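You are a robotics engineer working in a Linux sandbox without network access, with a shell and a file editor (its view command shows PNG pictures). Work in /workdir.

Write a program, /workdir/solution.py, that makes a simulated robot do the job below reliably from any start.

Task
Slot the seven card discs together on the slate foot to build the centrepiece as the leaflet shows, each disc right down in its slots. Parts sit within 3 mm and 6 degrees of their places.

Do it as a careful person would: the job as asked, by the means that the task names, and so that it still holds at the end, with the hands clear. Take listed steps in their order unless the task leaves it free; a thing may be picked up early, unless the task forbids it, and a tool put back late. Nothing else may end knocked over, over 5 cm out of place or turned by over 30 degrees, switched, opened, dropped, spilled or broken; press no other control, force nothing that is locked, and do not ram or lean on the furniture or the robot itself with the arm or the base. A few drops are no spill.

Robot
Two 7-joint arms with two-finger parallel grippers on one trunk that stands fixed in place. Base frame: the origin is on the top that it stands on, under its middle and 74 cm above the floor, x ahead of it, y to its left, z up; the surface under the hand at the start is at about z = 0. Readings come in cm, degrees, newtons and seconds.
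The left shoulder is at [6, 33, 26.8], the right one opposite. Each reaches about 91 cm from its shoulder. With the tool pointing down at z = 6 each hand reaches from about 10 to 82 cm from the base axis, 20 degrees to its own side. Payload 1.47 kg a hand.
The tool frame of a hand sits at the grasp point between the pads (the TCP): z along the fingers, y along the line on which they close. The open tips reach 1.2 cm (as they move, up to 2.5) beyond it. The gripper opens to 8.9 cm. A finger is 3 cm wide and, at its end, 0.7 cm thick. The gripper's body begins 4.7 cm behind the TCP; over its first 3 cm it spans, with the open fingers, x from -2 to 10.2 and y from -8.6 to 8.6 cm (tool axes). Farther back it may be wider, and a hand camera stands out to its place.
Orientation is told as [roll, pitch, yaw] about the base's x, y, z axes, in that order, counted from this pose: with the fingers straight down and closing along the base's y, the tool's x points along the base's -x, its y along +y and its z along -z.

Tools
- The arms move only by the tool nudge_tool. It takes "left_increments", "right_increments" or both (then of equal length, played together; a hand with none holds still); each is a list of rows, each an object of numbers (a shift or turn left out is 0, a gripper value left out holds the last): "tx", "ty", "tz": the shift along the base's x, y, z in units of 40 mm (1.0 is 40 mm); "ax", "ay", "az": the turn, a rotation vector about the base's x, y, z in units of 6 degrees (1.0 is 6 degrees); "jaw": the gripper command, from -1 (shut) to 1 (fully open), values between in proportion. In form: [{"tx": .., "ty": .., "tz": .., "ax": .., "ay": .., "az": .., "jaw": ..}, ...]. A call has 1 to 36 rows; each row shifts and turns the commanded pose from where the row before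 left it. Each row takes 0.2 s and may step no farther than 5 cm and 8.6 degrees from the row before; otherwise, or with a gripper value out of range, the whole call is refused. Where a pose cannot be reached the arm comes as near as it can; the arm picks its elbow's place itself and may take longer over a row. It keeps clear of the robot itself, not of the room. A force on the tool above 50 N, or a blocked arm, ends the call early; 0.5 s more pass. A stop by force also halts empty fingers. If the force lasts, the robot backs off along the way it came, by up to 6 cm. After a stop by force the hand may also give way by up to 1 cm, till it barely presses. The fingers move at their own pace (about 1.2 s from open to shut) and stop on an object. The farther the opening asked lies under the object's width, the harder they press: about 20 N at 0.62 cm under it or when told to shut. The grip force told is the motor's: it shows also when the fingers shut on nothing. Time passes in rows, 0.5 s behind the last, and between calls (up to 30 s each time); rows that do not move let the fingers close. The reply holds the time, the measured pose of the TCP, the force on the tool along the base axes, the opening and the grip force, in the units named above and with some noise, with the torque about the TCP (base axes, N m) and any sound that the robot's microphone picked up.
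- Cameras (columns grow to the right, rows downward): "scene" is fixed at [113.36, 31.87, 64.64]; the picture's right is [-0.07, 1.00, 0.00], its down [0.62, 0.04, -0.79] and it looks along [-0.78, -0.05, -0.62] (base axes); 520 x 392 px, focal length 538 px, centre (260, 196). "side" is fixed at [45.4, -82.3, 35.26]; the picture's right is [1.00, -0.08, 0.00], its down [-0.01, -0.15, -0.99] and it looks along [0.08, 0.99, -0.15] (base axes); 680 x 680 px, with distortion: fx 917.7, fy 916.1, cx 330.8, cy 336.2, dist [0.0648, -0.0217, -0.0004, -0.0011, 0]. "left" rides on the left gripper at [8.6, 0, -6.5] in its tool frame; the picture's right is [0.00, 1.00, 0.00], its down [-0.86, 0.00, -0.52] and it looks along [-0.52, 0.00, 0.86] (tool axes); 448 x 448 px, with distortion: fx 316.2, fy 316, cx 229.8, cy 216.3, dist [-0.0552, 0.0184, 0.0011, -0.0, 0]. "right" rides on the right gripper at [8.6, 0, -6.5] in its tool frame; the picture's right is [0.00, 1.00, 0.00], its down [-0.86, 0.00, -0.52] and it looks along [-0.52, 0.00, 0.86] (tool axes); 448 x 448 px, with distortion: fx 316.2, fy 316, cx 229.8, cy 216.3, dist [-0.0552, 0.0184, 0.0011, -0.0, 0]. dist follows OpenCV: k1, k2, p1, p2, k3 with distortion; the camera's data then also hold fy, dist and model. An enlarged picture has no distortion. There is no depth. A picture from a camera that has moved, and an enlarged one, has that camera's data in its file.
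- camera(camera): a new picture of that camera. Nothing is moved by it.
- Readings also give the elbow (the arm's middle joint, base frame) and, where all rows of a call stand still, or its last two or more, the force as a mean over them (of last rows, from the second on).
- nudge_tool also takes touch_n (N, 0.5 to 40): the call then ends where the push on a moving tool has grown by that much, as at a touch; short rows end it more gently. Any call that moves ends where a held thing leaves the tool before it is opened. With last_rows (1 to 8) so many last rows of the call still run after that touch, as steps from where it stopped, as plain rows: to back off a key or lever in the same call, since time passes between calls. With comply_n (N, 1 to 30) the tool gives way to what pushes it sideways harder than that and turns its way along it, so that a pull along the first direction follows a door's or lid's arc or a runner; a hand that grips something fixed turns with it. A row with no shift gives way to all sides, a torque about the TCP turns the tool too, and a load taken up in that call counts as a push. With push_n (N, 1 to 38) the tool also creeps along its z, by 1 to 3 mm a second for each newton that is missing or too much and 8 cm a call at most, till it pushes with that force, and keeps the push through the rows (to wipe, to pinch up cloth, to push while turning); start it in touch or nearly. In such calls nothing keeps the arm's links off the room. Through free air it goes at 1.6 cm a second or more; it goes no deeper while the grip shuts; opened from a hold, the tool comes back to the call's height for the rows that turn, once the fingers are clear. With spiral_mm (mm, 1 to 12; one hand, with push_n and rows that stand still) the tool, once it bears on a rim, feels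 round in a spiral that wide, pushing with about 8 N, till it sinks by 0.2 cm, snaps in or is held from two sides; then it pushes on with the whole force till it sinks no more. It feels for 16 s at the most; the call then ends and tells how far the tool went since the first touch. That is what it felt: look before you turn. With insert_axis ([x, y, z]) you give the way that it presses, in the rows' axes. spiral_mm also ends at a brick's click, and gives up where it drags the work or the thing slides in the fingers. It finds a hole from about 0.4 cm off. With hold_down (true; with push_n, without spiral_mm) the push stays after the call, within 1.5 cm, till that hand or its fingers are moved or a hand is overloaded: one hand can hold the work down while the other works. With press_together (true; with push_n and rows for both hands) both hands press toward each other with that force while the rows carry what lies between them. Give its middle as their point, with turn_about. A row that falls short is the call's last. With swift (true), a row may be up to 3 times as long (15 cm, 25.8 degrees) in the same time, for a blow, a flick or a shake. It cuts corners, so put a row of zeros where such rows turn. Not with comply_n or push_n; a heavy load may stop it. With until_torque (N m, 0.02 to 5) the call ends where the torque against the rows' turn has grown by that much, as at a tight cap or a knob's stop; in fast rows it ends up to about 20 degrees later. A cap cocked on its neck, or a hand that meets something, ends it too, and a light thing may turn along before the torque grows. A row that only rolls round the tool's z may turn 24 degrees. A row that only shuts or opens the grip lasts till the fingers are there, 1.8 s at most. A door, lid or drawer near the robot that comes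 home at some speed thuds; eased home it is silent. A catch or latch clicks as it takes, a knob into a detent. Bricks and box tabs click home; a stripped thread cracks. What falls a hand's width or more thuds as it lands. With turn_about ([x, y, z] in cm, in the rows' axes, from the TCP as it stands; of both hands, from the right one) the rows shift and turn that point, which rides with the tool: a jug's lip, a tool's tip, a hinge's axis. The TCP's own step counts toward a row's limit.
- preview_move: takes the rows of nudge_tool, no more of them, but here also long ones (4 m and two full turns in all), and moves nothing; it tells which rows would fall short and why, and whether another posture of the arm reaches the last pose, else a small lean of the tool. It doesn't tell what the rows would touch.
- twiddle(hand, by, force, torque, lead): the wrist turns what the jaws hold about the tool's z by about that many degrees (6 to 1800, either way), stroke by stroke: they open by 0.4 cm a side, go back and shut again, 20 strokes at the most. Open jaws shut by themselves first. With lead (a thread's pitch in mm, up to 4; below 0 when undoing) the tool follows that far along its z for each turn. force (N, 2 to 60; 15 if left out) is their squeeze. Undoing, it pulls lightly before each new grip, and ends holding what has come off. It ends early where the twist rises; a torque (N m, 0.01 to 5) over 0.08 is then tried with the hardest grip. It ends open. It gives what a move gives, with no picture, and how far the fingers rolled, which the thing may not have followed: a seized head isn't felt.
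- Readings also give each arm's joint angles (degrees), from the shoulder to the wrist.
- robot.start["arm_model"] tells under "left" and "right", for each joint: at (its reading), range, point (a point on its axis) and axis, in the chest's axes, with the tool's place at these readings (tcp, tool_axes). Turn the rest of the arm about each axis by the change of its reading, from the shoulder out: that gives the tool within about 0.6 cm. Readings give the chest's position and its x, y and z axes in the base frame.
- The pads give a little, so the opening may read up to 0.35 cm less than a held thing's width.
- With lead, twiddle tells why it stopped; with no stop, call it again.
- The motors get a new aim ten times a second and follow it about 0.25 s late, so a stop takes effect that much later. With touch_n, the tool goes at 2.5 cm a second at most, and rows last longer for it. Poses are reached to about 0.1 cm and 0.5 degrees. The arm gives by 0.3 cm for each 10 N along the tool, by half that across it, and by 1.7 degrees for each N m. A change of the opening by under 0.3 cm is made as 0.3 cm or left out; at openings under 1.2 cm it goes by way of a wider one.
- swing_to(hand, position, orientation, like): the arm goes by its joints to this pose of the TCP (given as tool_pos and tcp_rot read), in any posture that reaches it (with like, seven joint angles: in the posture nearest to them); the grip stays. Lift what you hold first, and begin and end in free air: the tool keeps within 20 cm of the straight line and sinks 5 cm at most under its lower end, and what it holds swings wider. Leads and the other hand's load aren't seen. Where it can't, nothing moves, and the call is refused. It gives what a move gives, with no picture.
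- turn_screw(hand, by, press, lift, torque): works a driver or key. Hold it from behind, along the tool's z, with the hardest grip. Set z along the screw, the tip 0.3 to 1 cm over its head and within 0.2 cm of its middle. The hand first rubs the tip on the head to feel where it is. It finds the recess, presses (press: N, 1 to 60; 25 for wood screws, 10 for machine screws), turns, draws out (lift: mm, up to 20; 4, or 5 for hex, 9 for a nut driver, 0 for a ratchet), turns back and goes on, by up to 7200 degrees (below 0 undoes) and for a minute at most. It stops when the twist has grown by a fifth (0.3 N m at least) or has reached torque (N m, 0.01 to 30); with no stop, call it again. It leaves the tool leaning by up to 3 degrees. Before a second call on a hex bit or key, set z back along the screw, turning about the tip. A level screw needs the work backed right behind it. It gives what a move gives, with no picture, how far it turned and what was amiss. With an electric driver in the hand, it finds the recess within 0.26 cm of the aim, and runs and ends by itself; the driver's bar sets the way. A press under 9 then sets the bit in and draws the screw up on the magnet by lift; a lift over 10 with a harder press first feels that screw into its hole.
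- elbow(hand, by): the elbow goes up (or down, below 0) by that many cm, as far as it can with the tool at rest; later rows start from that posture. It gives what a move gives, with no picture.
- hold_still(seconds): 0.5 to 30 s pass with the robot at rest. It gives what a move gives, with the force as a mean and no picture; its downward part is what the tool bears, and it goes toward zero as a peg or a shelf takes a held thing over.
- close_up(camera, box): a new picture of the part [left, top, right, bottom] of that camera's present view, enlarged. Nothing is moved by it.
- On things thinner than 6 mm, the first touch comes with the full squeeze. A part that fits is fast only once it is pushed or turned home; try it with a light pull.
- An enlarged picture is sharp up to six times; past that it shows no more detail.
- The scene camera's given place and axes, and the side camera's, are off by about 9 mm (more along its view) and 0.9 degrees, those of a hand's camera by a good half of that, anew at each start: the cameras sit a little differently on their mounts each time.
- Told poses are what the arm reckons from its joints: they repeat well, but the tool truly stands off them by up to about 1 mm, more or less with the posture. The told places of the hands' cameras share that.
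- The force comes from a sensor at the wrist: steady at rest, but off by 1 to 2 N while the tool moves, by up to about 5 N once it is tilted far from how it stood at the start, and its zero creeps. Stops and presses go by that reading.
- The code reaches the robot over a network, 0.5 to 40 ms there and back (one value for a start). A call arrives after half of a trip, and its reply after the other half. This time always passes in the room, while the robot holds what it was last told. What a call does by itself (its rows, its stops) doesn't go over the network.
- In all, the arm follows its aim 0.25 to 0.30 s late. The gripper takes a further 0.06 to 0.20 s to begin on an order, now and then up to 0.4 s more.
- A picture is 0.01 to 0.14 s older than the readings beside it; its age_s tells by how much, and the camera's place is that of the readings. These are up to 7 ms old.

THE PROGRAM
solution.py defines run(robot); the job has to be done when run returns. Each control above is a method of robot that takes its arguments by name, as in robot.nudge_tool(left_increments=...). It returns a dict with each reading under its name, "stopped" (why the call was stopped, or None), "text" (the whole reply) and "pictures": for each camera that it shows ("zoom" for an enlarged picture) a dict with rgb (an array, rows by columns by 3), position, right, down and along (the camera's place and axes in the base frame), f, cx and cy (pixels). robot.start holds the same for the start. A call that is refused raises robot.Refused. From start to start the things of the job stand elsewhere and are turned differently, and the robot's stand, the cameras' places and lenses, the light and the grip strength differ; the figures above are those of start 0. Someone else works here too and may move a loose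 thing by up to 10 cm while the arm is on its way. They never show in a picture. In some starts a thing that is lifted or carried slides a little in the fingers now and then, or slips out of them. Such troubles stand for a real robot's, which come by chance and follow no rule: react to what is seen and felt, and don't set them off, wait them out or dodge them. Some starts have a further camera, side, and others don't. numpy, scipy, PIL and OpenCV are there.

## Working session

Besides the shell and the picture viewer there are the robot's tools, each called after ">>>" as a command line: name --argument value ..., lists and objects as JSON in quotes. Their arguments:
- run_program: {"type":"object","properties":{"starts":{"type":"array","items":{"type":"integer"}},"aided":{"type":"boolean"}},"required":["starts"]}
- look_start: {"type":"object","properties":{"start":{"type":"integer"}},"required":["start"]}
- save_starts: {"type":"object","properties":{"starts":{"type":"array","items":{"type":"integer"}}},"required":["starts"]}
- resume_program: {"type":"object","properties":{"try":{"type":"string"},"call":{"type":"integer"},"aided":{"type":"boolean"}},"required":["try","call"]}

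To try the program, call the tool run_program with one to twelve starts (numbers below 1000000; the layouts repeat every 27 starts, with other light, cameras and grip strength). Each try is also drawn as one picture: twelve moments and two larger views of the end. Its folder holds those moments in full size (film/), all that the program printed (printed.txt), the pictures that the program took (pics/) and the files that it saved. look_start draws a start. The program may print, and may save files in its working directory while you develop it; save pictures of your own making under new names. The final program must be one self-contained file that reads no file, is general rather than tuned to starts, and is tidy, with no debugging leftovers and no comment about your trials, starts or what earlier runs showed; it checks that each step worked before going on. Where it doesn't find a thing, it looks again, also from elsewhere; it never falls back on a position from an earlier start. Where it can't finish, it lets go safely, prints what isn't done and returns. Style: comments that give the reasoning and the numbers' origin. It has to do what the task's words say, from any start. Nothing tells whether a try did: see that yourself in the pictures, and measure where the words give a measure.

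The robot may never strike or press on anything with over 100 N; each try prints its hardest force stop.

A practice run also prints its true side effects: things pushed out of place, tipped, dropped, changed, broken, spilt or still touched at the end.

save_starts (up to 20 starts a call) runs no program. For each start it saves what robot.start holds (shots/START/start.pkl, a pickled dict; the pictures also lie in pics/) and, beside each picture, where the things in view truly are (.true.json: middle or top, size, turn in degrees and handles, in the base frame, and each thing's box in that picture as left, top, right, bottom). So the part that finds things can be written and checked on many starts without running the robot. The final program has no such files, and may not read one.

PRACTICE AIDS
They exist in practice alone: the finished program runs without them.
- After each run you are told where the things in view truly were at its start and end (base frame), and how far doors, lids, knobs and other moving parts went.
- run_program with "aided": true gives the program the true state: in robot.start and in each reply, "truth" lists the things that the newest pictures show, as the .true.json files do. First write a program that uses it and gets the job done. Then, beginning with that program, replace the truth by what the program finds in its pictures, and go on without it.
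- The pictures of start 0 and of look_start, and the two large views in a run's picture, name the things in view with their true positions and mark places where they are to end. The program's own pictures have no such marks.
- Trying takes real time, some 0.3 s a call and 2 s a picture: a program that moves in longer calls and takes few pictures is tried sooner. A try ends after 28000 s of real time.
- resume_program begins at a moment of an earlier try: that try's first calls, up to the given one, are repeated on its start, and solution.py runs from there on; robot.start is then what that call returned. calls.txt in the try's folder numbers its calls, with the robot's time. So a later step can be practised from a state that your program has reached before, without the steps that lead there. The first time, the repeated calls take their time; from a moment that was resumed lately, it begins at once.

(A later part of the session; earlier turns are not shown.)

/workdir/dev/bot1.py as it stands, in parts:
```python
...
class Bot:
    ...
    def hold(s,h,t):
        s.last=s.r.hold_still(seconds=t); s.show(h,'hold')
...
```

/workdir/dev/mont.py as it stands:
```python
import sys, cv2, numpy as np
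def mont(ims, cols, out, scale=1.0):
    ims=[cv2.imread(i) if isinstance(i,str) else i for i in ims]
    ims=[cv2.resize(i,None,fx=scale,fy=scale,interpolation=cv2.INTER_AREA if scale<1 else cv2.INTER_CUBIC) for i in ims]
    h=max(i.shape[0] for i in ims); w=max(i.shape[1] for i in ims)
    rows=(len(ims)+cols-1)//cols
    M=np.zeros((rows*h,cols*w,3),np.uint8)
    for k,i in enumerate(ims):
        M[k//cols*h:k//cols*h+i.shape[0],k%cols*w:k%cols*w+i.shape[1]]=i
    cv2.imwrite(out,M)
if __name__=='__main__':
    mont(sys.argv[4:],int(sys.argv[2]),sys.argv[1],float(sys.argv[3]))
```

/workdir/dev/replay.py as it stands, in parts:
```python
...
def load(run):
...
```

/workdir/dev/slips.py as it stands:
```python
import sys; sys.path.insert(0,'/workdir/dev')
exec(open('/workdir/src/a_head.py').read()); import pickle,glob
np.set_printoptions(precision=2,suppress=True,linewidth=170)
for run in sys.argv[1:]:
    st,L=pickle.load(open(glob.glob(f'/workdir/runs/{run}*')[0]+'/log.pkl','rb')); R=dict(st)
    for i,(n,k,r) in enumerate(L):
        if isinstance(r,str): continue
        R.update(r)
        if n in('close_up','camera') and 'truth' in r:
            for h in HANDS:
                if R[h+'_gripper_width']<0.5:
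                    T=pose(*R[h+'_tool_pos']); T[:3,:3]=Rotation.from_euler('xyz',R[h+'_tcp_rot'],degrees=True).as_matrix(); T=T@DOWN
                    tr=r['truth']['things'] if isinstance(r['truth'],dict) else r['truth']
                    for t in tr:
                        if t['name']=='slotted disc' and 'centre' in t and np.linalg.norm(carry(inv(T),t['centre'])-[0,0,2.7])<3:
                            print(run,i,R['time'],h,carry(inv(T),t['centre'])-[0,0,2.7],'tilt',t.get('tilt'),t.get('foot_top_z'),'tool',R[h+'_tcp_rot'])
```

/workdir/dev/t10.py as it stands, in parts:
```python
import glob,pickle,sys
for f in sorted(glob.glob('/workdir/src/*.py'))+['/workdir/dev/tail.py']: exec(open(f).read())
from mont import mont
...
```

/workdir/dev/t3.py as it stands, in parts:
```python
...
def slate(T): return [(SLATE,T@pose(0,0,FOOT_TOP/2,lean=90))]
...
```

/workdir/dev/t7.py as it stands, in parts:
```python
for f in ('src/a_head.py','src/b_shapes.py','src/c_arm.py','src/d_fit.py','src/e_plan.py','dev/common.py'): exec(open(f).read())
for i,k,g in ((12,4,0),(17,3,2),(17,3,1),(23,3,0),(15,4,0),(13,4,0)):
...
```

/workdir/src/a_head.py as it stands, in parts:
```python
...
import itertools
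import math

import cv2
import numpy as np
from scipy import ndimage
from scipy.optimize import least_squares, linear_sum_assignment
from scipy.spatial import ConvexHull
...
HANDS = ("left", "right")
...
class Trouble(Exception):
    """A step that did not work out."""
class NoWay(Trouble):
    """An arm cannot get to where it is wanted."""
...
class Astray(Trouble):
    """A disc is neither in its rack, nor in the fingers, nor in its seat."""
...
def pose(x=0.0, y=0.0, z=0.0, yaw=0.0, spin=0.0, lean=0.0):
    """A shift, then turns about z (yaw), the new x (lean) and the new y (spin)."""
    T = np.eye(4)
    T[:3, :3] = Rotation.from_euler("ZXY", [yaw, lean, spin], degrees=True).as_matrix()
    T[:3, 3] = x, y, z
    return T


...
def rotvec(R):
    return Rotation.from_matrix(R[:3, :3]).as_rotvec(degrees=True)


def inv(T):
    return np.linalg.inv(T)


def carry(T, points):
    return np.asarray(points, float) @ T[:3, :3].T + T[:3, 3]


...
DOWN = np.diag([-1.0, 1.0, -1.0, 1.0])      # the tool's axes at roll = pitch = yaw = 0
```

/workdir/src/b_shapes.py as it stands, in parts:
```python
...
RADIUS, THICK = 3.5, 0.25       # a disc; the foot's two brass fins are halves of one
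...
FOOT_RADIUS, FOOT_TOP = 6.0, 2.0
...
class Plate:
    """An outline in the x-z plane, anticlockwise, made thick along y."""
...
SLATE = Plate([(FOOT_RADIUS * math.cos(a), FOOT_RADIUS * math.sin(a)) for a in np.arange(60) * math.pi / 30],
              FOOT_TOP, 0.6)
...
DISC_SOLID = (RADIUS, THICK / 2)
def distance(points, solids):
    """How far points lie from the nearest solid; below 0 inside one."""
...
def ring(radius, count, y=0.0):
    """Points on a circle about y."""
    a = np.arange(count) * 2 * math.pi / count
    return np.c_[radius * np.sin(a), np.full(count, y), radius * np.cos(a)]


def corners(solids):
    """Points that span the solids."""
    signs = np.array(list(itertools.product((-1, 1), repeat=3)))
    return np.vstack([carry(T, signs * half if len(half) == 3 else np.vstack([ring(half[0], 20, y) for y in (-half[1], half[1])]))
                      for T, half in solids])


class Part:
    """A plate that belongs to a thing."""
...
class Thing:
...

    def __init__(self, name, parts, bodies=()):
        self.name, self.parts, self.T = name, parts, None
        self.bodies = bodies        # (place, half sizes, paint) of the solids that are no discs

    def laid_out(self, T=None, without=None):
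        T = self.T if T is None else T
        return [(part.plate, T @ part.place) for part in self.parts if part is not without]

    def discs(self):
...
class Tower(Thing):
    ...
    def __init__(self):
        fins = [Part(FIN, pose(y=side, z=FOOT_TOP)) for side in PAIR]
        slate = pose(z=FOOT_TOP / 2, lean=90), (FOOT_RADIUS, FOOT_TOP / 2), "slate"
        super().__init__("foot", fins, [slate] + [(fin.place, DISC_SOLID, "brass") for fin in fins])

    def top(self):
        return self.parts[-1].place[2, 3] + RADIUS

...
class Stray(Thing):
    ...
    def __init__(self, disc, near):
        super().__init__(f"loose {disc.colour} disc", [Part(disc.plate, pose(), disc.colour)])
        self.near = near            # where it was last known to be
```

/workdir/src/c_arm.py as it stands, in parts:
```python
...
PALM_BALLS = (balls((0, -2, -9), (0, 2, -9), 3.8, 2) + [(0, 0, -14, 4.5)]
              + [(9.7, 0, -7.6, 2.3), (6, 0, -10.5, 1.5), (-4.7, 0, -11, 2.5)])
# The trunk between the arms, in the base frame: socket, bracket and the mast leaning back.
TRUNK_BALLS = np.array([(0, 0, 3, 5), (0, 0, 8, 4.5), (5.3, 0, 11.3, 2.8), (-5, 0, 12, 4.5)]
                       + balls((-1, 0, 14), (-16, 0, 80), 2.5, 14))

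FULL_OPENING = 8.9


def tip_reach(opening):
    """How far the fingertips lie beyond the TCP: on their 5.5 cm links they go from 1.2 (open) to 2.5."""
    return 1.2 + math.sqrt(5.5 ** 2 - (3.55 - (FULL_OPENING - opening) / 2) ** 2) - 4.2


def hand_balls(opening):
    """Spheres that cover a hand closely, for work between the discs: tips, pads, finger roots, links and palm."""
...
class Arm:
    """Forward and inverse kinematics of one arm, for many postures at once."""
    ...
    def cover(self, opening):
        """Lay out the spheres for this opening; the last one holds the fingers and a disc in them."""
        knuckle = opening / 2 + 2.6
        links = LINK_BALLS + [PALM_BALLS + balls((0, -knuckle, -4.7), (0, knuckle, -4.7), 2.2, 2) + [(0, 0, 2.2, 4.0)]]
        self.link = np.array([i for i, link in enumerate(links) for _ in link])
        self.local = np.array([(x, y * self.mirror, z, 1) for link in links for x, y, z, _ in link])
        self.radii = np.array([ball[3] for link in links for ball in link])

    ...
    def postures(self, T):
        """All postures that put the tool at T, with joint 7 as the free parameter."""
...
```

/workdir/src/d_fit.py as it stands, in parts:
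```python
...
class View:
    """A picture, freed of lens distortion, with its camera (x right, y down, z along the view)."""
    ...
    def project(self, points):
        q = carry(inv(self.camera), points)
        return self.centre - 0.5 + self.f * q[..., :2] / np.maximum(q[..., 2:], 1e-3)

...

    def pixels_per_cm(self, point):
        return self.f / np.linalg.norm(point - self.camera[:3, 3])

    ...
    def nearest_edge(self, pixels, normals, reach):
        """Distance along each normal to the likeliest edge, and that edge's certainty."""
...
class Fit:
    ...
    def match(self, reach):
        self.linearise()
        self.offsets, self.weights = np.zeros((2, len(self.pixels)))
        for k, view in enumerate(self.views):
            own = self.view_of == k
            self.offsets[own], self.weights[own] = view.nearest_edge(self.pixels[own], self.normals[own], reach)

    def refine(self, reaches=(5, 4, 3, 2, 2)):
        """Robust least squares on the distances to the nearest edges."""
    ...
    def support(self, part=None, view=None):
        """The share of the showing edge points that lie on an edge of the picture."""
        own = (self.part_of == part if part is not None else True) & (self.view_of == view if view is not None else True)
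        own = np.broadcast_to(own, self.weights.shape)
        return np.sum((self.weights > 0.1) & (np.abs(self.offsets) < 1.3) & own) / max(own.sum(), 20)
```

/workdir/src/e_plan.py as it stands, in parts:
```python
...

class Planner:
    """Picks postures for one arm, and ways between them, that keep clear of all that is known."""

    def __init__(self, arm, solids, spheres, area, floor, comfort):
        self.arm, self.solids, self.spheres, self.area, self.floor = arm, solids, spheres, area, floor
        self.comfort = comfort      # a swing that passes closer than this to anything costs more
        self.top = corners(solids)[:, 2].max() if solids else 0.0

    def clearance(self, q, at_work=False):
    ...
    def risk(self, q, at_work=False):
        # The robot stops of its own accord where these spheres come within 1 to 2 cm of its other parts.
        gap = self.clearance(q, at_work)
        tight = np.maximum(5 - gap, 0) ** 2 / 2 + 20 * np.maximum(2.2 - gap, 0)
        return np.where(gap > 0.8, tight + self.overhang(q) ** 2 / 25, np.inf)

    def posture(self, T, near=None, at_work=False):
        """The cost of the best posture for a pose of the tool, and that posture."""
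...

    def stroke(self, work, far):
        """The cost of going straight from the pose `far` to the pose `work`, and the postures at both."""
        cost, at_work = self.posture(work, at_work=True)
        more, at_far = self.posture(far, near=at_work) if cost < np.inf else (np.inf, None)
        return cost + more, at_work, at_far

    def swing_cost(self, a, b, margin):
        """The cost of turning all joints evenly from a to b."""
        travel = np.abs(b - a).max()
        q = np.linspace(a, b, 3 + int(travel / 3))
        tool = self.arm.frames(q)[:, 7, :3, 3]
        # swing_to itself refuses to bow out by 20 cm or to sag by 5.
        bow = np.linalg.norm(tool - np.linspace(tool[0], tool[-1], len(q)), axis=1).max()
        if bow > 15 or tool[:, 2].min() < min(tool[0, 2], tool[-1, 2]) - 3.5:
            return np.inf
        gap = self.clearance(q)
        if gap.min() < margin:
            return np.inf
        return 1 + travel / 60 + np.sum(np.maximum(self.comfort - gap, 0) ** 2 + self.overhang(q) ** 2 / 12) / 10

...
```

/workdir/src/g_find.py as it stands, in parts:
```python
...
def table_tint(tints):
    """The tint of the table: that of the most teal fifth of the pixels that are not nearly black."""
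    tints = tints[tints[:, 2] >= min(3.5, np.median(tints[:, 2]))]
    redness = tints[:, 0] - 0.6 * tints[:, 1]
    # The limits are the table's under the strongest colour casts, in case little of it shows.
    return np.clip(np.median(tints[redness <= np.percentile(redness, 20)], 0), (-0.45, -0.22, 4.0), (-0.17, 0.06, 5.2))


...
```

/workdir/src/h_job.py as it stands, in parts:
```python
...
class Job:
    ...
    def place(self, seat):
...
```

View /workdir/start0/pics/000_scene.png

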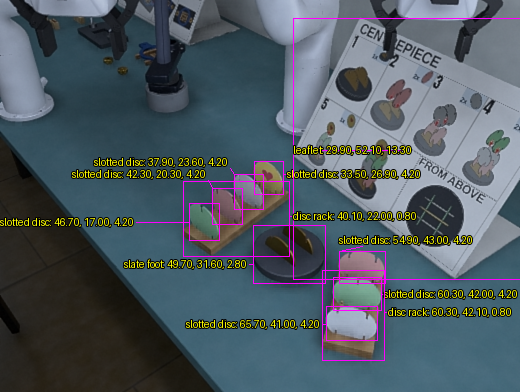

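View /workdir/runs/010_start3/film.png

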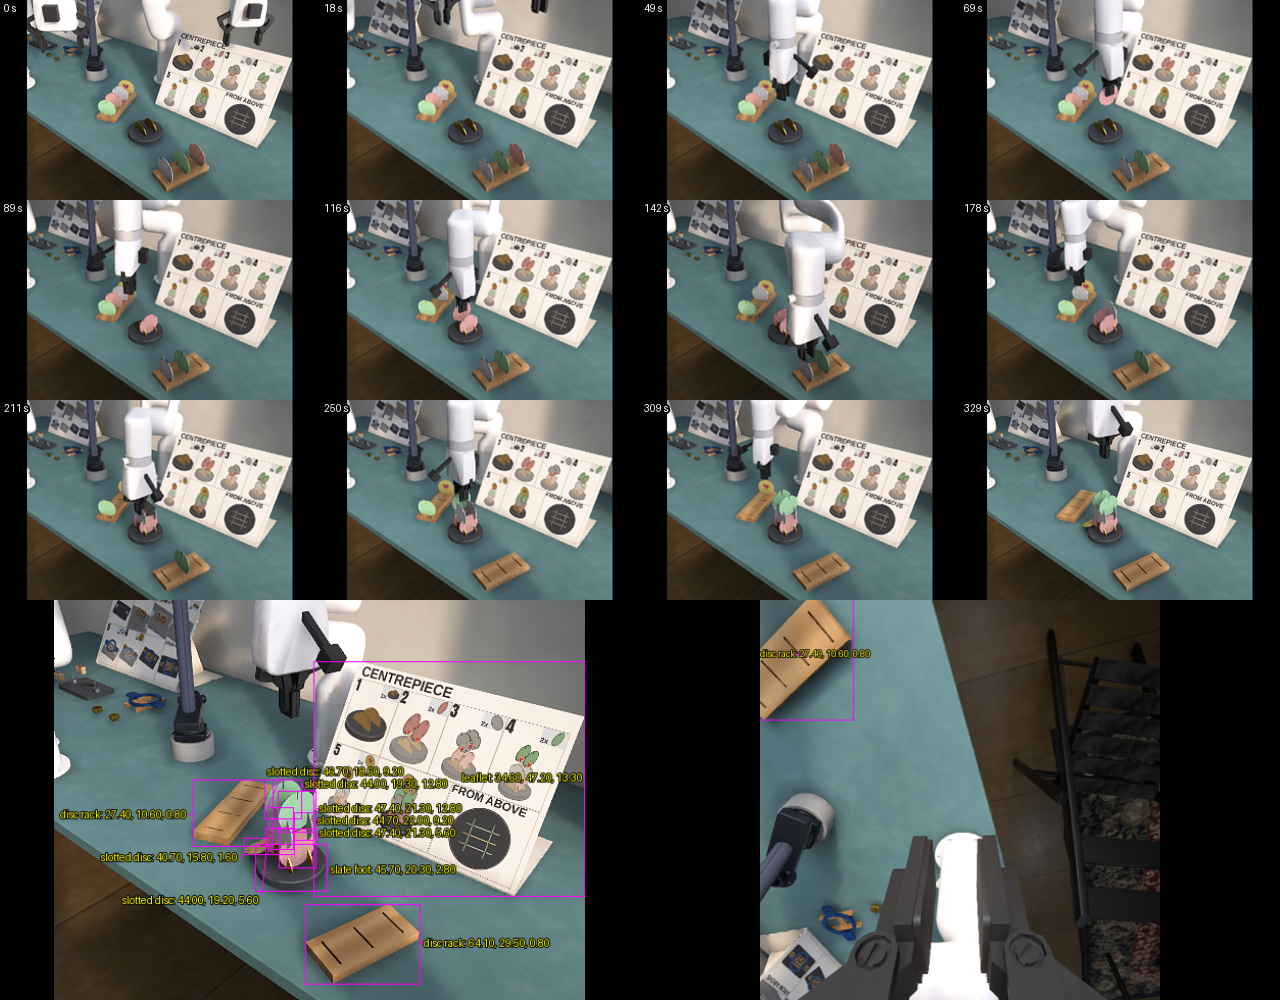

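```bash
cd /workdir; python3 dev/slips.py 010_start1 010_start3 010_start7 | cut -c1-170; tail -15 runs/010_start3/printed.txt | cut -c1-200;  tail -15 runs/010_start7/printed.txt | cut -c1-200; tail -30 runs/010_start3/calls.txt | cut -c1-250
```

```text
010_start1 71 116.8 left [0.08 0.04 0.69] tilt 0 [12.4, 19.4] tool [-0.4, 0.0, -159.7]
010_start1 74 122.1 left [0.09 0.06 0.72] tilt 0 [4.2, 11.2] tool [-0.4, -0.1, -158.7]
010_start1 81 129.8 left [0.13 0.04 0.73] tilt 0 [2.1, 9.1] tool [0.0, 0.0, -159.2]
010_start1 108 167.1 left [ 0.    0.02 -0.04] tilt 0 [13.1, 20.1] tool [-0.3, 0.1, -159.3]
010_start1 111 172.4 left [-0.02  0.02 -0.03] tilt 0 [4.9, 11.9] tool [-0.3, 0.1, -159.3]
010_start1 164 245.0 left [ 0.05  0.01 -0.06] tilt 0 [16.7, 23.8] tool [0.1, -0.2, 110.5]
010_start1 167 250.4 left [ 0.08 -0.   -0.02] tilt 0 [8.6, 15.6] tool [0.0, 0.2, 110.5]
010_start1 234 327.3 right [0.17 0.07 1.95] tilt 0 [14.7, 21.8] tool [-0.3, -0.6, -69.2]
010_start1 237 331.9 right [0.18 0.03 1.92] tilt 1 [8.5, 15.6] tool [-0.4, -0.1, -69.1]
010_start1 240 335.0 right [ 0.12 -0.02  1.95] tilt 0 [6.5, 13.6] tool [-0.3, -0.6, -69.2]
010_start1 245 339.9 right [ 0.09 -0.01  1.96] tilt 1 [6.5, 13.6] tool [-0.3, -0.1, -69.2]
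010_start1 274 392.9 left [0.22 0.03 0.53] tilt 1 [19.5, 26.6] tool [-0.1, -0.2, -159.3]
010_start1 277 398.2 left [0.18 0.05 0.47] tilt 1 [11.5, 18.6] tool [-0.6, -0.3, -158.8]
010_start1 282 403.3 left [ 0.23 -0.01  0.56] tilt 2 [10.5, 17.6] tool [-0.6, 0.2, -158.3]
010_start1 286 407.2 left [0.24 0.06 0.55] tilt 1 [10.5, 17.6] tool [-0.1, -0.1, -158.3]
010_start1 293 414.6 left [0.22 0.09 0.5 ] tilt 1 [10.5, 17.6] tool [-0.6, -0.1, -158.3]
010_start1 300 422.0 left [0.2  0.01 0.5 ] tilt 1 [10.5, 17.6] tool [-0.4, 0.0, -157.8]
010_start1 308 432.8 left [0.19 0.07 0.47] tilt 1 [19.6, 26.7] tool [-0.3, -0.1, -158.3]
010_start1 311 438.1 left [0.16 0.03 0.53] tilt 1 [11.6, 18.7] tool [-0.4, -0.1, -157.8]
010_start1 318 445.6 left [0.26 0.02 0.54] tilt 1 [10.5, 17.6] tool [-0.1, 0.0, -158.3]
010_start1 322 449.3 left [0.23 0.01 0.52] tilt 1 [10.5, 17.6] tool [-0.6, -0.1, -158.3]
010_start1 327 454.4 left [0.23 0.01 0.53] tilt 1 [10.5, 17.6] tool [-0.1, 0.0, -158.3]
010_start1 332 459.5 left [0.23 0.03 0.57] tilt 1 [10.5, 17.6] tool [-0.1, 0.1, -158.3]
010_start1 340 468.6 left [0.2  0.06 0.46] tilt 1 [19.9, 27.0] tool [-0.5, 0.1, -158.3]
010_start1 343 473.9 left [ 0.17 -0.03  0.94] tilt 1 [11.4, 18.4] tool [0.0, -0.4, -158.3]
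010_start1 348 478.9 left [0.25 0.05 0.98] tilt 1 [10.5, 17.6] tool [-0.6, 0.1, -158.3]
010_start1 352 482.5 left [0.17 0.05 0.99] tilt 1 [10.5, 17.6] tool [-0.5, -0.4, -157.8]
010_start1 358 488.5 left [0.18 0.01 0.98] tilt 1 [10.5, 17.6] tool [-0.6, -0.4, -157.8]
010_start1 365 495.9 left [0.17 0.02 0.93] tilt 0 [10.5, 17.5] tool [-0.2, -0.3, -157.8]
010_start1 372 503.5 left [ 0.22 -0.    0.95] tilt 0 [19.5, 26.5] tool [-0.4, -0.3, -158.3]
010_start1 375 508.8 left [0.19 0.05 0.9 ] tilt 1 [11.3, 18.3] tool [-1.1, 0.1, -157.8]
010_start1 382 516.2 left [0.24 0.04 0.99] tilt 1 [10.1, 17.1] tool [-0.5, -0.3, -158.3]
010_start1 388 522.3 left [0.23 0.04 0.89] tilt 1 [10.6, 17.5] tool [-0.6, -0.3, -158.3]
010_start1 392 526.3 left [ 0.19 -0.04  0.99] tilt 0 [10.2, 17.1] tool [-0.1, -0.1, -158.8]
010_start1 398 532.4 left [ 0.18 -0.    0.98] tilt 0 [10.6, 17.5] tool [-0.4, -0.1, -158.3]
010_start3 48 70.4 left [ 0.09 -0.01 -0.16] tilt 0 [13.1, 20.2] tool [0.0, 0.0, 120.2]
010_start3 51 75.9 left [ 0.03  0.03 -0.12] tilt 0 [5.1, 12.1] tool [0.0, 0.0, 120.1]
010_start3 75 110.8 left [0.08 0.   0.12] tilt 1 [13.0, 20.1] tool [0.6, 0.3, 119.7]
010_start3 78 117.1 left [0.04 0.05 0.18] tilt 1 [4.8, 11.8] tool [-0.1, -0.2, 120.5]
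010_start3 104 152.6 left [-0.07  0.04 -0.02] tilt 0 [16.8, 23.8] tool [-0.1, 0.2, -150.1]
010_start3 107 157.9 left [ 0.04 -0.   -0.01] tilt 0 [8.7, 15.7] tool [-0.1, 0.1, -150.1]
010_start3 135 195.5 left [ 0.14 -0.    0.5 ] tilt 1 [16.2, 23.4] tool [0.0, -0.1, -150.1]
010_start3 138 201.0 left [0.15 0.02 0.48] tilt 1 [8.1, 15.3] tool [0.0, -0.2, -149.2]
010_start3 143 206.4 left [ 0.17 -0.02  0.53] tilt 1 [6.5, 13.6] tool [0.7, -0.1, -149.2]
010_start3 169 239.5 left [ 0.1  -0.    0.43] tilt 1 [19.9, 26.9] tool [-0.1, -0.2, 120.1]
010_start3 172 244.8 left [0.08 0.04 0.35] tilt 0 [12.1, 19.0] tool [-0.1, 0.4, 120.0]
010_start3 201 281.1 left [ 0.01 -0.02  0.07] tilt 1 [20.2, 27.2] tool [0.3, 0.0, 119.8]
010_start3 204 286.8 left [0.05 0.02 0.04] tilt 1 [12.0, 19.1] tool [-0.7, 0.0, 120.7]
010_start7 57 86.8 left [ 0.03 -0.02 -0.01] tilt 0 [13.1, 20.1] tool [0.1, 0.1, -164.2]
010_start7 60 92.1 left [ 0.02  0.03 -0.06] tilt 0 [5.0, 12.0] tool [0.1, 0.1, -164.2]
    _run(rec)
    ~~~~^^^^^
  File "solution.py", line 1405, in run
    Job(robot).build()
    ~~~~~~~~~~~~~~~~^^
  File "solution.py", line 1382, in build
    self.place(seat)
    ~~~~~~~~~~^^^^^^
  File "solution.py", line 1339, in place
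    goal = self.aim(seat, 1.0)
  File "solution.py", line 1315, in aim
    raise Trouble("the disc has slipped out of the fingers")
<run_path>.Trouble: the disc has slipped out of the fingers

calls 236
    _run(rec)
    ~~~~^^^^^
  File "solution.py", line 1405, in run
    Job(robot).build()
    ~~~~~~~~~~~~~~~~^^
  File "solution.py", line 1382, in build
    self.place(seat)
    ~~~~~~~~~~^^^^^^
  File "solution.py", line 1339, in place
    goal = self.aim(seat, 1.0)
  File "solution.py", line 1315, in aim
    raise Trouble("the disc has slipped out of the fingers")
<run_path>.Trouble: the disc has slipped out of the fingers

calls 95
207 290.4 s nudge_tool
208 291.6 s nudge_tool
209 293.1 s nudge_tool
210 294.6 s swing_to
211 295.8 s swing_to
212 296.8 s hold_still
213 296.9 s close_up
214 299.1 s swing_to
215 300.9 s swing_to
216 301.9 s hold_still
217 301.9 s close_up
218 304.3 s swing_to
219 305.6 s swing_to
220 308.7 s nudge_tool
221 309.8 s hold_still
222 309.8 s close_up
223 312.3 s nudge_tool
224 313.4 s nudge_tool
225 314.6 s nudge_tool
226 315.7 s nudge_tool
227 316.9 s nudge_tool
228 318.2 s nudge_tool
229 319.6 s nudge_tool
230 320.9 s nudge_tool
231 323.2 s swing_to
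232 325.7 s swing_to
233 327.7 s swing_to
234 328.8 s hold_still
235 328.8 s close_up
236 328.8 s camera
```

```bash
cd /workdir; mkdir -p /tmp/o; sed -e "s#/workdir/src/\*.py#/workdir/old/src_v1/*.py#" dev/t10.py > /tmp/o/t10.py; cp dev/mont.py /tmp/o/; time python3 /tmp/o/t10.py 2>&1 | cut -c1-150; python3 - <<'E'
import json,glob
f=sorted(glob.glob('/workdir/shots/3/pics/*.true.json'))[1]
print(json.dumps(json.load(open(f)))[:1500])
E
```

```text
start1 71 pink 1009 true [0.08 0.04 0.69] est [ 0.03 -0.03  0.85] 0.8 0.92
start1 74 pink 700 true [0.09 0.06 0.72] est [ 0.12 -0.04  0.66] 0.6 0.85
start1 81 pink 609 true [0.13 0.04 0.73] est [ 0.08 -0.06  0.77] 1.0 0.81
start1 108 pink 1009 true [ 0.    0.02 -0.04] est [-0.04 -0.01  0.11] 0.4 0.95
start1 111 pink 700 true [-0.02  0.02 -0.03] est [ 0.04 -0.03 -0.09] 0.0 0.88
start1 164 grey 1009 true [ 0.05  0.01 -0.06] est [-0.   -0.03  0.11] 0.4 0.95
start1 167 grey 700 true [ 0.08 -0.   -0.02] est [ 0.06 -0.03 -0.09] 0.0 0.81
start1 234 grey 1002 true [0.17 0.07 1.95] est [0.09 0.01 1.92] 1.8 0.77
start1 237 grey 775 true [0.18 0.03 1.92] est [ 0.   -0.02  2.43] 2.4 0.77
start1 240 grey 697 true [ 0.12 -0.02  1.95] est [ 0.15 -0.02  1.99] 1.8 0.94
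start1 245 grey 707 true [ 0.09 -0.01  1.96] est [ 0.03 -0.    2.14] 2.2 0.72
start1 274 green 1009 true [0.22 0.03 0.53] est [ 0.13 -0.04  0.73] 1.0 0.98
start1 277 green 693 true [0.18 0.05 0.47] est [ 0.15 -0.    0.71] 1.2 0.9
start1 282 green 652 true [ 0.23 -0.01  0.56] est [ 0.11 -0.05  0.7 ] 1.0 0.96
start1 286 green 649 true [0.24 0.06 0.55] est [ 0.11 -0.01  0.74] 1.2 0.92
start1 293 green 649 true [0.22 0.09 0.5 ] est [0.11 0.02 0.66] 1.0 0.96
start1 300 green 649 true [0.2  0.01 0.5 ] est [ 0.11 -0.03  0.71] 1.2 0.97
start1 308 green 1003 true [0.19 0.07 0.47] est [0.1  0.   0.71] 1.0 0.96
start1 311 green 693 true [0.16 0.03 0.53] est [ 0.12 -0.02  0.71] 1.0 0.87
start1 318 green 649 true [0.26 0.02 0.54] est [ 0.14 -0.03  0.67] 1.0 0.97
start1 322 green 646 true [0.23 0.01 0.52] est [ 0.14 -0.04  0.68] 1.0 0.93
start1 327 green 649 true [0.23 0.01 0.53] est [ 0.15 -0.05  0.68] 1.0 0.89
start1 332 green 652 true [0.23 0.03 0.57] est [ 0.14 -0.04  0.71] 1.0 0.93
start1 340 green 1009 true [0.2  0.06 0.46] est [0.12 0.   0.69] 1.0 0.98
start1 343 green 703 true [ 0.17 -0.03  0.94] est [ 0.11 -0.02  1.13] 1.4 0.88
start1 348 green 669 true [0.25 0.05 0.98] est [ 0.13 -0.02  1.19] 1.6 0.9
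start1 352 green 669 true [0.17 0.05 0.99] est [ 0.1  -0.01  1.21] 1.6 0.96
start1 358 green 672 true [0.18 0.01 0.98] est [ 0.15 -0.03  1.09] 1.4 0.97
start1 365 green 665 true [0.17 0.02 0.93] est [ 0.11 -0.02  1.18] 1.6 0.82
start1 372 green 1017 true [ 0.22 -0.    0.95] est [ 0.09 -0.01  1.18] 1.6 0.96
start1 375 green 703 true [0.19 0.05 0.9 ] est [ 0.11 -0.02  1.14] 1.4 0.92
start1 382 green 655 true [0.24 0.04 0.99] est [ 0.11 -0.01  1.1 ] 1.4 0.97
start1 388 green 675 true [0.23 0.04 0.89] est [ 0.1  -0.05  1.11] 1.4 0.93
start1 392 green 655 true [ 0.19 -0.04  0.99] est [ 0.12 -0.04  1.11] 1.4 0.97
start1 398 green 672 true [ 0.18 -0.    0.98] est [ 0.1  -0.04  1.13] 1.4 0.89
start3 48 pink 1009 true [ 0.09 -0.01 -0.16] est [-0.08 -0.02  0.05] 0.0 0.91
start3 51 pink 700 true [ 0.03  0.03 -0.12] est [ 0.17 -0.03  0.32] 0.6 0.71
start3 75 pink 1017 true [0.08 0.   0.12] est [-0.07 -0.01  0.3 ] 0.0 0.9
start3 78 pink 697 true [0.04 0.05 0.18] est [ 0.09 -0.04  0.  ] 0.0 0.91
start3 104 grey 1010 true [-0.07  0.04 -0.02] est [-0.03 -0.03  0.02] 0.0 0.68
start3 107 grey 704 true [ 0.04 -0.   -0.01] est [ 0.06 -0.07 -0.08] 0.0 0.97
start3 135 grey 1009 true [ 0.14 -0.    0.5 ] est [ 0.01 -0.    0.68] 0.6 0.74
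start3 138 grey 700 true [0.15 0.02 0.48] est [ 0.17 -0.04  0.45] 0.6 0.95
start3 143 grey 631 true [ 0.17 -0.02  0.53] est [ 0.13 -0.05  0.46] 0.6 0.92
start3 169 green 1009 true [ 0.1  -0.    0.43] est [-0.05 -0.02  0.47] 0.2 0.88
start3 172 green 711 true [0.08 0.04 0.35] est [ 0.1  -0.01  0.22] 0.2 0.87
start3 201 green 1010 true [ 0.01 -0.02  0.07] est [ 0.19  0.02 -0.32] -0.2 0.8
start3 204 green 696 true [0.05 0.02 0.04] est [-0.02 -0.02  0.02] 0.2 0.9
start7 57 pink 1009 true [ 0.03 -0.02 -0.01] est [ 0.04 -0.04 -0.  ] 0.0 0.76
start7 60 pink 700 true [ 0.02  0.03 -0.06] est [ 0.05  0.02 -0.06] 0.0 0.9
{"time_s": 0.0, "things": [{"name": "slate foot", "centre": [45.7, 20.3, 2.8], "size": [12.0, 12.0, 5.5], "yaw": 30.0, "tilt": 0, "foot_top_z": [0.0, 5.5], "box": [360, 52, 466, 162]}, {"name": "slotted disc", "centre": [29.8, 9.4, 4.2], "size": [7.0, 0.2, 7.0], "yaw": 65.0, "tilt": 2, "foot_top_z": [0.6, 7.8]}, {"name": "slotted disc", "centre": [61.6, 34.2, 4.2], "size": [7.0, 0.2, 7.0], "yaw": 27.0, "tilt": 2, "foot_top_z": [0.6, 7.8]}, {"name": "slotted disc", "centre": [24.8, 11.7, 4.2], "size": [7.0, 0.2, 7.0], "yaw": 65.0, "tilt": 2, "foot_top_z": [0.6, 7.8]}, {"name": "slotted disc", "centre": [66.5, 24.4, 4.2], "size": [7.0, 0.2, 7.0], "yaw": 27.0, "tilt": 2, "foot_top_z": [0.6, 7.8], "box": [400, 243, 427, 290]}, {"name": "slotted disc", "centre": [34.8, 7.0, 4.2], "size": [7.0, 0.2, 7.0], "yaw": 65.0, "tilt": 2, "foot_top_z": [0.6, 7.8], "box": [288, -19, 357, 16]}, {"name": "slotted disc", "centre": [64.0, 29.3, 4.2], "size": [7.0, 0.2, 7.0], "yaw": 27.0, "tilt": 2, "foot_top_z": [0.6, 7.8], "box": [437, 227, 466, 276]}, {"name": "slotted disc", "centre": [19.9, 14.0, 4.2], "size": [7.0, 0.2, 7.0], "yaw": 65.0, "tilt": 2, "foot_top_z": [0.6, 7.8]}, {"name":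 "leaflet", "centre": [34.6, 47.2, 13.3], "size": [42.0, 19.3, 26.5], "yaw": 46.0, "tilt": 0, "foot_top_z": [0.0, 26.5]}, {"name": "disc rack", "centre": [27.4, 10.6, 0.8], "size": [7.0, 20.5, 1.6], "yaw": 65.0, "tilt": 0, "foot_top_z": [0.0, 1.6], "box": [273, -19, 365, 37]}, {"name": "disc rack", "centre": [64
real	0m10.807s
user	0m10.284s
sys	0m0.345s
```

```bash
cd /workdir; python3 - <<'E'
import re
p='src/c_arm.py'; s=open(p).read()
s=s.replace('''        """Lay out the spheres for this opening; the last one holds the fingers and a disc in them."""''','''        """Lay out the spheres for this opening; the last one takes in the fingers and a disc in them."""''')
s=s.replace("2.2, 2) + [(0, 0, 2.2, 4.0)]]","2.2, 2) + [LOAD_BALL]]")
s=s.replace('''# The trunk between''','''LOAD_BALL = (0, 0, 3.0, 4.2)      # the fingers and a disc, even one that has slid down by 1
# The trunk between''')
s=s.replace('''14))


FULL_OPENING = 8.9
''','''14))
FULL_OPENING = 8.9
''')
open(p,'w').write(s)

p='src/b_shapes.py'; s=open(p).read()
s=s.replace('''    def __init__(self, name, parts, bodies=()):
        self.name, self.parts, self.T = name, parts, None
        self.bodies = bodies        # (place, half sizes, paint) of the solids that are no discs

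    def laid_out(self, T=None, without=None):
        T = self.T if T is None else T
        return [(part.plate, T @ part.place) for part in self.parts if part is not without]
''','''    def __init__(self, name, parts, bodies=(), screens=()):
        self.name, self.parts, self.T = name, parts, None
        self.bodies = bodies        # (place, half sizes, paint) of the solids that are no discs
        self.screens = screens      # parts that hide others, but whose own edges are too faint to go by

    def laid_out(self, T=None):
        return [(part.plate, (self.T if T is None else T) @ part.place) for part in self.parts]

    def plates(self, without=None):
        return [(part.plate, self.T @ part.place) for part in (*self.parts, *self.screens) if part is not without]
''')
s=s.replace('''        slate = pose(z=FOOT_TOP / 2, lean=90), (FOOT_RADIUS, FOOT_TOP / 2), "slate"
        super().__init__("foot", fins, [slate] + [(fin.place, DISC_SOLID, "brass") for fin in fins])
''','''        slate = Part(SLATE, pose(z=FOOT_TOP / 2, lean=90))
        bodies = [(fin.place, DISC_SOLID, "brass") for fin in fins] + [(slate.place, (FOOT_RADIUS, FOOT_TOP / 2), "slate")]
        super().__init__("foot", fins, bodies, [slate])
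''')
s=s.replace('''        super().__init__(f"loose {disc.colour} disc", [Part(disc.plate, pose(), disc.colour)])
        self.near = near            # where it was last known to be''','''        disc.place = pose()
        super().__init__(f"loose {disc.colour} disc", [disc])
        self.near = near            # where it was last known to be''')
open(p,'w').write(s)

p='src/e_plan.py'; s=open(p).read()
a=s.index("    def stroke(self, work, far):"); b=s.index("    def swing_cost")
s=s[:a]+'''    def stroke(self, work, opening, solids, standoff=0.0):
        """The way down to a pose among the solids; its last stretch, `standoff` long, runs along the fingers."""
        near, hand = work @ pose(z=-standoff), hand_balls(opening)
        path = [work, work @ pose(z=-standoff / 2)] + [pose(z=rise) @ near for rise in (0, 1.5, 3, 5, 7, 10, 13)]
        # The parts' places are known to about a millimetre.
        gap = room(path, hand, solids)
        if gap < 0.12:
            return Stroke()
        far = self.above(near)
        cost, at_work = self.posture(work, at_work=True)
        more, at_far = self.posture(far, near=at_work) if cost < np.inf else (np.inf, None)
        return Stroke(cost + more + 30 * max(0.5 - gap, 0), work, near, far, at_work, at_far)

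    def above(self, T):
        """The lowest pose over T from which a hand with a disc can swing away."""
        hand = np.array([*PALM_BALLS, LOAD_BALL])
        return next(far for far in (pose(z=rise) @ T for rise in itertools.count(3)) if room([far], hand, self.solids) > 2.8)

'''+s[b:]
s=s.replace('''class Planner:''','''def room(poses, spheres, solids):
    """The least gap to the table and the solids of spheres that ride through the poses."""
    centres = np.array([carry(T, spheres[:, :3]) for T in poses])
    return np.min(np.minimum(centres[..., 2], distance(centres, solids)) - spheres[:, 3])


# A hand swings to `far`, comes straight down to `near` and goes on to `work`.
Stroke = namedtuple("Stroke", "cost work near far at_work at_far", defaults=[np.inf] + 5 * [None])


class Planner:''')
open(p,'w').write(s)
p='src/a_head.py'; s=open(p).read()
s=s.replace("import math\n","import math\nfrom collections import namedtuple\n").replace("from scipy import ndimage\n","")
open(p,'w').write(s)
E
cat > src/f_body.py <<'E'


# ---------------------------------------------------------------- moving and looking

GAP = 1.8                       # the jaws' opening round a disc's faces: room for 7 mm of error each side
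RIM_GAP = 2 * RADIUS + 0.7      # and round its rim: little more, for the tips go forward as the jaws shut
# One finger as the hand's camera sees it (tool y, and z from its tip), a little too large; it hides things.
FINGER = Plate([(-0.05, 0.1), (-0.05, -7), (3.8, -7), (2.4, -3.4), (1.6, -3.2), (1.6, -1.1), (0.8, -1.1), (0.8, 0.1)],
               3.4, 2.0)


def other(hand):
    return HANDS[hand == HANDS[0]]


def fingers(tool, opening):
    return [(FINGER, tool @ pose(y=side * opening / 2, z=tip_reach(opening), yaw=side * 90)) for side in (-1, 1)]


class Hold:
    """A disc in a hand; `place` is its pose in the tool's frame."""

    def __init__(self, hand, disc, place):
        self.hand, self.disc, self.place = hand, disc, place
        self.by_rim = abs(place[1, 1]) < 0.5
        self.width, self.opening = (2 * RADIUS, RIM_GAP) if self.by_rim else (THICK, GAP)

    def spin(self):
        """Of a disc held by its faces: the turn about the tool's y from the fingers' direction to its top."""
        return math.degrees(math.atan2(self.place[0, 2], self.place[2, 2]))

    def squared(self):
        """The hold once the pads have pushed the disc to their middle and, if they meet its faces, flat."""
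        x, _, z = self.place[:3, 3]
        if self.by_rim:
            return Hold(self.hand, self.disc, pose(y=-self.place[1, 3]) @ self.place)
        return Hold(self.hand, self.disc, pose(x, 0, z, spin=self.spin()))


class Body:
    """The robot: its readings, its moves and its cameras."""

    def __init__(self, robot, things):
        self.robot, self.things, self.readings = robot, things, dict(robot.start)
        self.arms = {hand: Arm(robot.start["arm_model"][hand], robot.start["chest position"]) for hand in HANDS}
        self.lenses = {name: View(picture) for name, picture in robot.start["pictures"].items()}
        self.mounts = {hand: inv(self.tool(hand)) @ self.lenses[hand].camera for hand in HANDS}
        self.camera_errors = {}     # from a hand camera's told pose to its true one, once measured
        self.table_tints = {}       # for each camera, the table's tint in each whole picture
        self.first_places = [self.tool(hand)[:2, 3] for hand in HANDS]
        self.floor = 0.0            # the hands stay above this while a thing's place is unknown
        self.load = None            # the hold on the disc that is being carried
        self.exits = {}             # for a hand that is down among the things, the pose to draw back to

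    def call(self, control, **arguments):
        """Use a control; every reply is checked for a disc that is no longer in the fingers."""
        reply = getattr(self.robot, control)(**arguments)
        self.readings.update(reply)
        if self.load and not self.grips(self.load):
            load, self.load = self.load, None
            raise Astray(load.disc, (self.tool(load.hand) @ load.place)[:3, 3], "has slipped out of the fingers")
        return reply

    def tool(self, hand):
        T = pose(*self.readings[hand + "_tool_pos"])
        T[:3, :3] = Rotation.from_euler("xyz", self.readings[hand + "_tcp_rot"], degrees=True).as_matrix()
        return T @ DOWN

    def joints(self, hand):
        return np.array(self.readings[hand + "_joint angles"], float)

    def opening(self, hand):
        return self.readings[hand + "_gripper_width"]

    def spheres(self, hand, last_link=7):
        arm = self.arms[hand]
        return np.c_[arm.centres(self.joints(hand))[0], arm.radii][arm.link <= last_link]

    def known(self):
        return [thing for thing in self.things if thing.T is not None]

    def solids(self, without=None):
        return [solid for thing in self.known() for solid in thing.solids(without=without)]

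    def plates(self, without=None):
        return [plate for thing in self.known() for plate in thing.plates(without)]

    # The jaws

    def jaws(self, hand, opening):
        self.call("nudge_tool", **{hand + "_increments": [{"jaw": 2 * opening / FULL_OPENING - 1}]})
        self.arms[hand].cover(max(opening, GAP))

    def grips(self, hold):
        """Whether the fingers press on something of the disc's size."""
        least, most = (hold.width - 0.35, hold.width + 0.2) if hold.by_rim else (THICK / 2, 2 * THICK)
        return least < self.opening(hold.hand) < most and self.readings[hold.hand + "_grip_force"] > 2

    def pinch(self, hold):
        """Shut the jaws on a disc; edge to edge they are only asked for their least step, 0.3, under its width."""
        self.jaws(hold.hand, hold.width - 0.3 if hold.by_rim else 0)
        if not self.grips(hold):
            self.call("hold_still", seconds=0.5)        # the gripper now and then begins late
        if not self.grips(hold):
            print("   pinch", self.opening(hold.hand), self.readings[hold.hand + "_grip_force"])  #D
            self.jaws(hold.hand, hold.opening)
            raise Trouble(f"the fingers did not close on the {hold.disc.colour} disc")

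    def let_go(self):
        load, self.load = self.load, None
        self.jaws(load.hand, load.opening)
        return load

    # Straight moves, close to the work

    def move(self, hand, T, step=2.5, rest=0, **options):
        """Go straight to T; returns why the move was stopped, if it was."""
        here = self.tool(hand)
        shift, turning = T[:3, 3] - here[:3, 3], rotvec(T @ inv(here))
        count = max(1, math.ceil(np.linalg.norm(shift) / step), math.ceil(np.linalg.norm(turning) / 6))
        row = dict(zip(("tx", "ty", "tz", "ax", "ay", "az"), (np.r_[shift / 4, turning / 6] / count).tolist()))
        rows = [row] * count + [{"tx": 0.0}] * rest
        return self.call("nudge_tool", **{hand + "_increments": rows}, **options)["stopped"]

    def lift(self, hand, rise, **options):
        return self.move(hand, pose(z=rise) @ self.tool(hand), **options)

    def settle(self, hand, T, point):
        """Bring a point of the tool to where it is at T, as closely as the joints' friction lets it."""
        for _ in range(4):
            here = self.tool(hand)
            miss = carry(T, point) - carry(here, point)
            askew = np.linalg.norm(rotvec(T @ inv(here))) > 0.4
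            if np.linalg.norm(miss[:2]) < 0.05 and abs(miss[2]) < 0.12 and not askew:
                break
            # A joint that comes unstuck overshoots, so a small miss is only made up in part.
            self.move(hand, T if askew or np.linalg.norm(miss) > 0.2 else pose(*0.6 * miss) @ here, rest=2)
        return np.linalg.norm(carry(T, point) - carry(self.tool(hand), point))

    def reach(self, hand, T, point):
        """Go to T with a light touch, where nothing should be in the way."""
        if self.move(hand, T, touch_n=5):
            raise Trouble(f"the {hand} hand touched something on its way")
        if self.settle(hand, T, point) > 0.25:
            raise NoWay(f"the {hand} arm falls short")

    def withdraw(self):
        """Draw back any hand that is down among the things."""
        for hand, far in list(self.exits.items()):
            self.move(hand, far)
            del self.exits[hand]

    # Swings, through free air

    def planner(self, hand, alone=False):
        """alone: as if the other arm, apart from its column, had already made room."""
        # Walls cannot stand where the arms have been, nor where a hand is meant to work.
        spots = [(arm.shoulder[:2], 13) for arm in self.arms.values()] + [(xy, 8) for xy in self.first_places]
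        for thing in self.known():
            spots += [(corner[:2], 0 if isinstance(thing, Leaflet) else 12) for corner in corners(thing.solids())[::3]]
        area = ConvexHull(np.vstack([xy + ring(radius, 12)[:, ::2] for xy, radius in spots])).equations
        spheres = np.vstack([TRUNK_BALLS, self.spheres(other(hand), 1 if alone else 7)])
        # A disc is carried low, so that it would not fall far; an empty hand keeps farther off.
        return Planner(self.arms[hand], self.solids(), spheres, area, self.floor, 3 if self.load else 5)

    def swing(self, hand, goal):
        """Go to a posture by a clear way; the way is planned anew wherever the arm did otherwise."""
        arm, refused, way = self.arms[hand], [], []
        for _ in range(14):
            way = way or self.planner(hand).way(self.joints(hand), goal, refused)
            q = way.pop(0)
            T = arm.tool(q)
            orientation = Rotation.from_matrix((T @ DOWN)[:3, :3]).as_euler("xyz", degrees=True)
            try:
                stopped = self.call("swing_to", hand=hand, position=T[:3, 3].tolist(),
                                    orientation=orientation.tolist(), like=q.tolist())["stopped"]
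            except self.robot.Refused:
                refused, way = refused + [q], []
                if sum(np.array_equal(q, goal) for q in refused) > 2:
                    break
                continue
            if stopped:
                raise Trouble(f"the {hand} arm was stopped on its way: {stopped}")
            if not way:
                return
            if np.abs(self.joints(hand) - q).max() > 8:
                way = []
        raise NoWay(f"the {hand} arm found no way")

    def make_room(self, hand, postures):
        """Move the other arm aside if it is close to any of these postures."""
        idle, arm = self.arms[other(hand)], self.arms[hand]
        used, radii = arm.centres(postures).reshape(-1, 3), np.tile(arm.radii, len(postures))
        movable = idle.link >= 2

        def crowding(q):
            gaps = (cdist(idle.centres(q)[0, movable], used) - radii).min(1) - idle.radii[movable]
            wanted = np.where(idle.link[movable] > 2, 10, 5)
            return np.max(np.maximum(wanted - gaps, 0) ** 2 / 2 + 20 * np.maximum(2.5 - gaps, 0))

        now = self.joints(other(hand))
        if crowding(now) < 3:
            return
        # Resting postures, with the hand high and pointing down.  While the upper arm stands about upright,
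        # joints 1 and 3 can turn against each other, which swings the shoulder's bulge out of the way.
        rests = np.array([(idle.mirror * bearing - twisted, back, twisted, 85 - back, 0, 95, 0)
                          for bearing in range(-105, 106, 15) for back in (-5, -20) for twisted in range(-90, 91, 30)], float)
        rests = rests[np.all((rests > idle.low + 10) & (rests < idle.high - 10), axis=1)]
        costs = (self.planner(other(hand)).risk(rests) + [crowding(q) for q in rests]
                 + np.abs(rests[:, 2]) / 45 + np.abs(rests - now)[:, :6].max(1) / 60)
        if costs.min() < crowding(now):
            self.swing(other(hand), rests[np.argmin(costs)])

    def go(self, hand, posture, then=()):
        """Swing to a posture, with room for the postures that are to follow it."""
        self.make_room(hand, np.vstack([np.linspace(self.joints(hand), posture, 6), *then]))
        self.swing(hand, posture)

    def begin(self, hand, stroke, then=()):
        """Swing to the top of a stroke."""
        if stroke.cost == np.inf:
            raise NoWay(f"the {hand} hand cannot work there")
        self.go(hand, stroke.at_far, [stroke.at_work, *then])
        self.exits[hand] = stroke.far

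    def visit(self, choices, near=None):
        """Go to the handiest of several (penalty, hand, pose); returns that hand."""
        planners, options = {hand: self.planner(hand, alone=True) for hand in HANDS}, []
        for penalty, hand, T in sorted(choices, key=lambda choice: choice[0]):
            if len(options) >= 3 and penalty > options[2][0]:
                break
            cost, q = planners[hand].posture(T, self.joints(hand) if near is None else near)
            if cost < np.inf:
                options = sorted(options + [(penalty + cost, hand, q)], key=lambda option: option[0])
        for _, hand, q in options[:3]:
            try:
                self.go(hand, q)
                return hand
            except NoWay:
                pass
        raise NoWay("no hand can get to a place to look from")

    # Pictures

    def look(self, camera, points=None, still=False):
        """A picture of the present view, enlarged to just take in these points."""
        lens, box = self.lenses[camera], None
        if camera in HANDS:
            if not still:
                self.call("hold_still", seconds=0.5)        # the arm trails its aim, the picture the readings
            lens.camera = self.tool(camera) @ self.mounts[camera]
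        if points is not None:
            pixels = lens.project(points)
            low, high = np.clip([pixels.min(0) - 10, pixels.max(0) + 10], 0, lens.size)
            if np.all(high - low > 20) and np.all(high - low < 0.9 * lens.size):
                box = [*np.floor(low).astype(int).tolist(), *np.ceil(high).astype(int).tolist()]
        if box:
            view = View(self.call("close_up", camera=camera, box=box)["pictures"]["zoom"])
        else:
            view = View(self.call("camera", camera=camera)["pictures"][camera])
        if camera in HANDS:
            view.camera = view.camera @ self.camera_errors.get(camera, np.eye(4))
            view.in_front = fingers(self.tool(camera), self.opening(camera))
        standing = [self.spheres(hand, 4 if hand == camera else 7) for hand in HANDS]
        view.blank(np.vstack([TRUNK_BALLS, *standing]))
        # Colours are judged against the table's, which only whole pictures show enough of.
        seen = self.table_tints.setdefault(camera, [])
        if not box:
            seen.append(table_tint(view))
        view.balance = np.median(seen or [table_tint(view)], 0)
        return view
E
python3 - <<'E'
p='/workdir/src/d_fit.py'; s=open(p).read()
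s=s.replace('''    def pixels_per_cm(self, point):''','''    def shadow(self, points):
        """The mask of the pixels that a convex body with these corners covers."""
        mask = np.zeros(self.rgb.shape[:2], np.uint8)
        points = points[carry(inv(self.camera), points)[:, 2] > 1]
        if len(points):
            cv2.fillConvexPoly(mask, cv2.convexHull(np.rint(self.project(points)).astype(np.int32)), 1)
        return mask

    def blank(self, spheres):
        """Note which pixels are open: those off the border that show no finger and none of the robot's spheres."""
        self.open = np.pad(np.ones(self.size[::-1] - 2, np.uint8), 1)
        depths = carry(inv(self.camera), spheres[:, :3])[:, 2]
        for pixel, depth, radius in zip(self.project(spheres[:, :3]), depths, spheres[:, 3]):
            if depth > radius + 1:
                cv2.circle(self.open, np.rint(pixel).astype(int), round(self.f * radius / depth), 0, -1)
        for plate, T in self.in_front:
            self.open &= 1 - self.shadow(carry(T, plate.points))

    def pixels_per_cm(self, point):''')
s=s.replace('''        return np.sum((self.weights > 0.1) & (np.abs(self.offsets) < 1.3) & own) / max(own.sum(), 20)
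''','''        return np.sum(self.hits & own) / max(own.sum(), 20)

    def least_support(self):
        return min(self.support(view=k) for k in range(len(self.views)))

    def tally(self):
        """Edge points that are in the pictures, less those that are not: it tells one outline from another."""
        return 2 * self.hits.sum() - len(self.hits)
''')
s=s.replace('''view.nearest_edge(self.pixels[own], self.normals[own], reach)
''','''view.nearest_edge(self.pixels[own], self.normals[own], reach)
        self.hits = (self.weights > 0.1) & (np.abs(self.offsets) < 1.3)
''')
open(p,'w').write(s)
E
```

```text
(no output)
```

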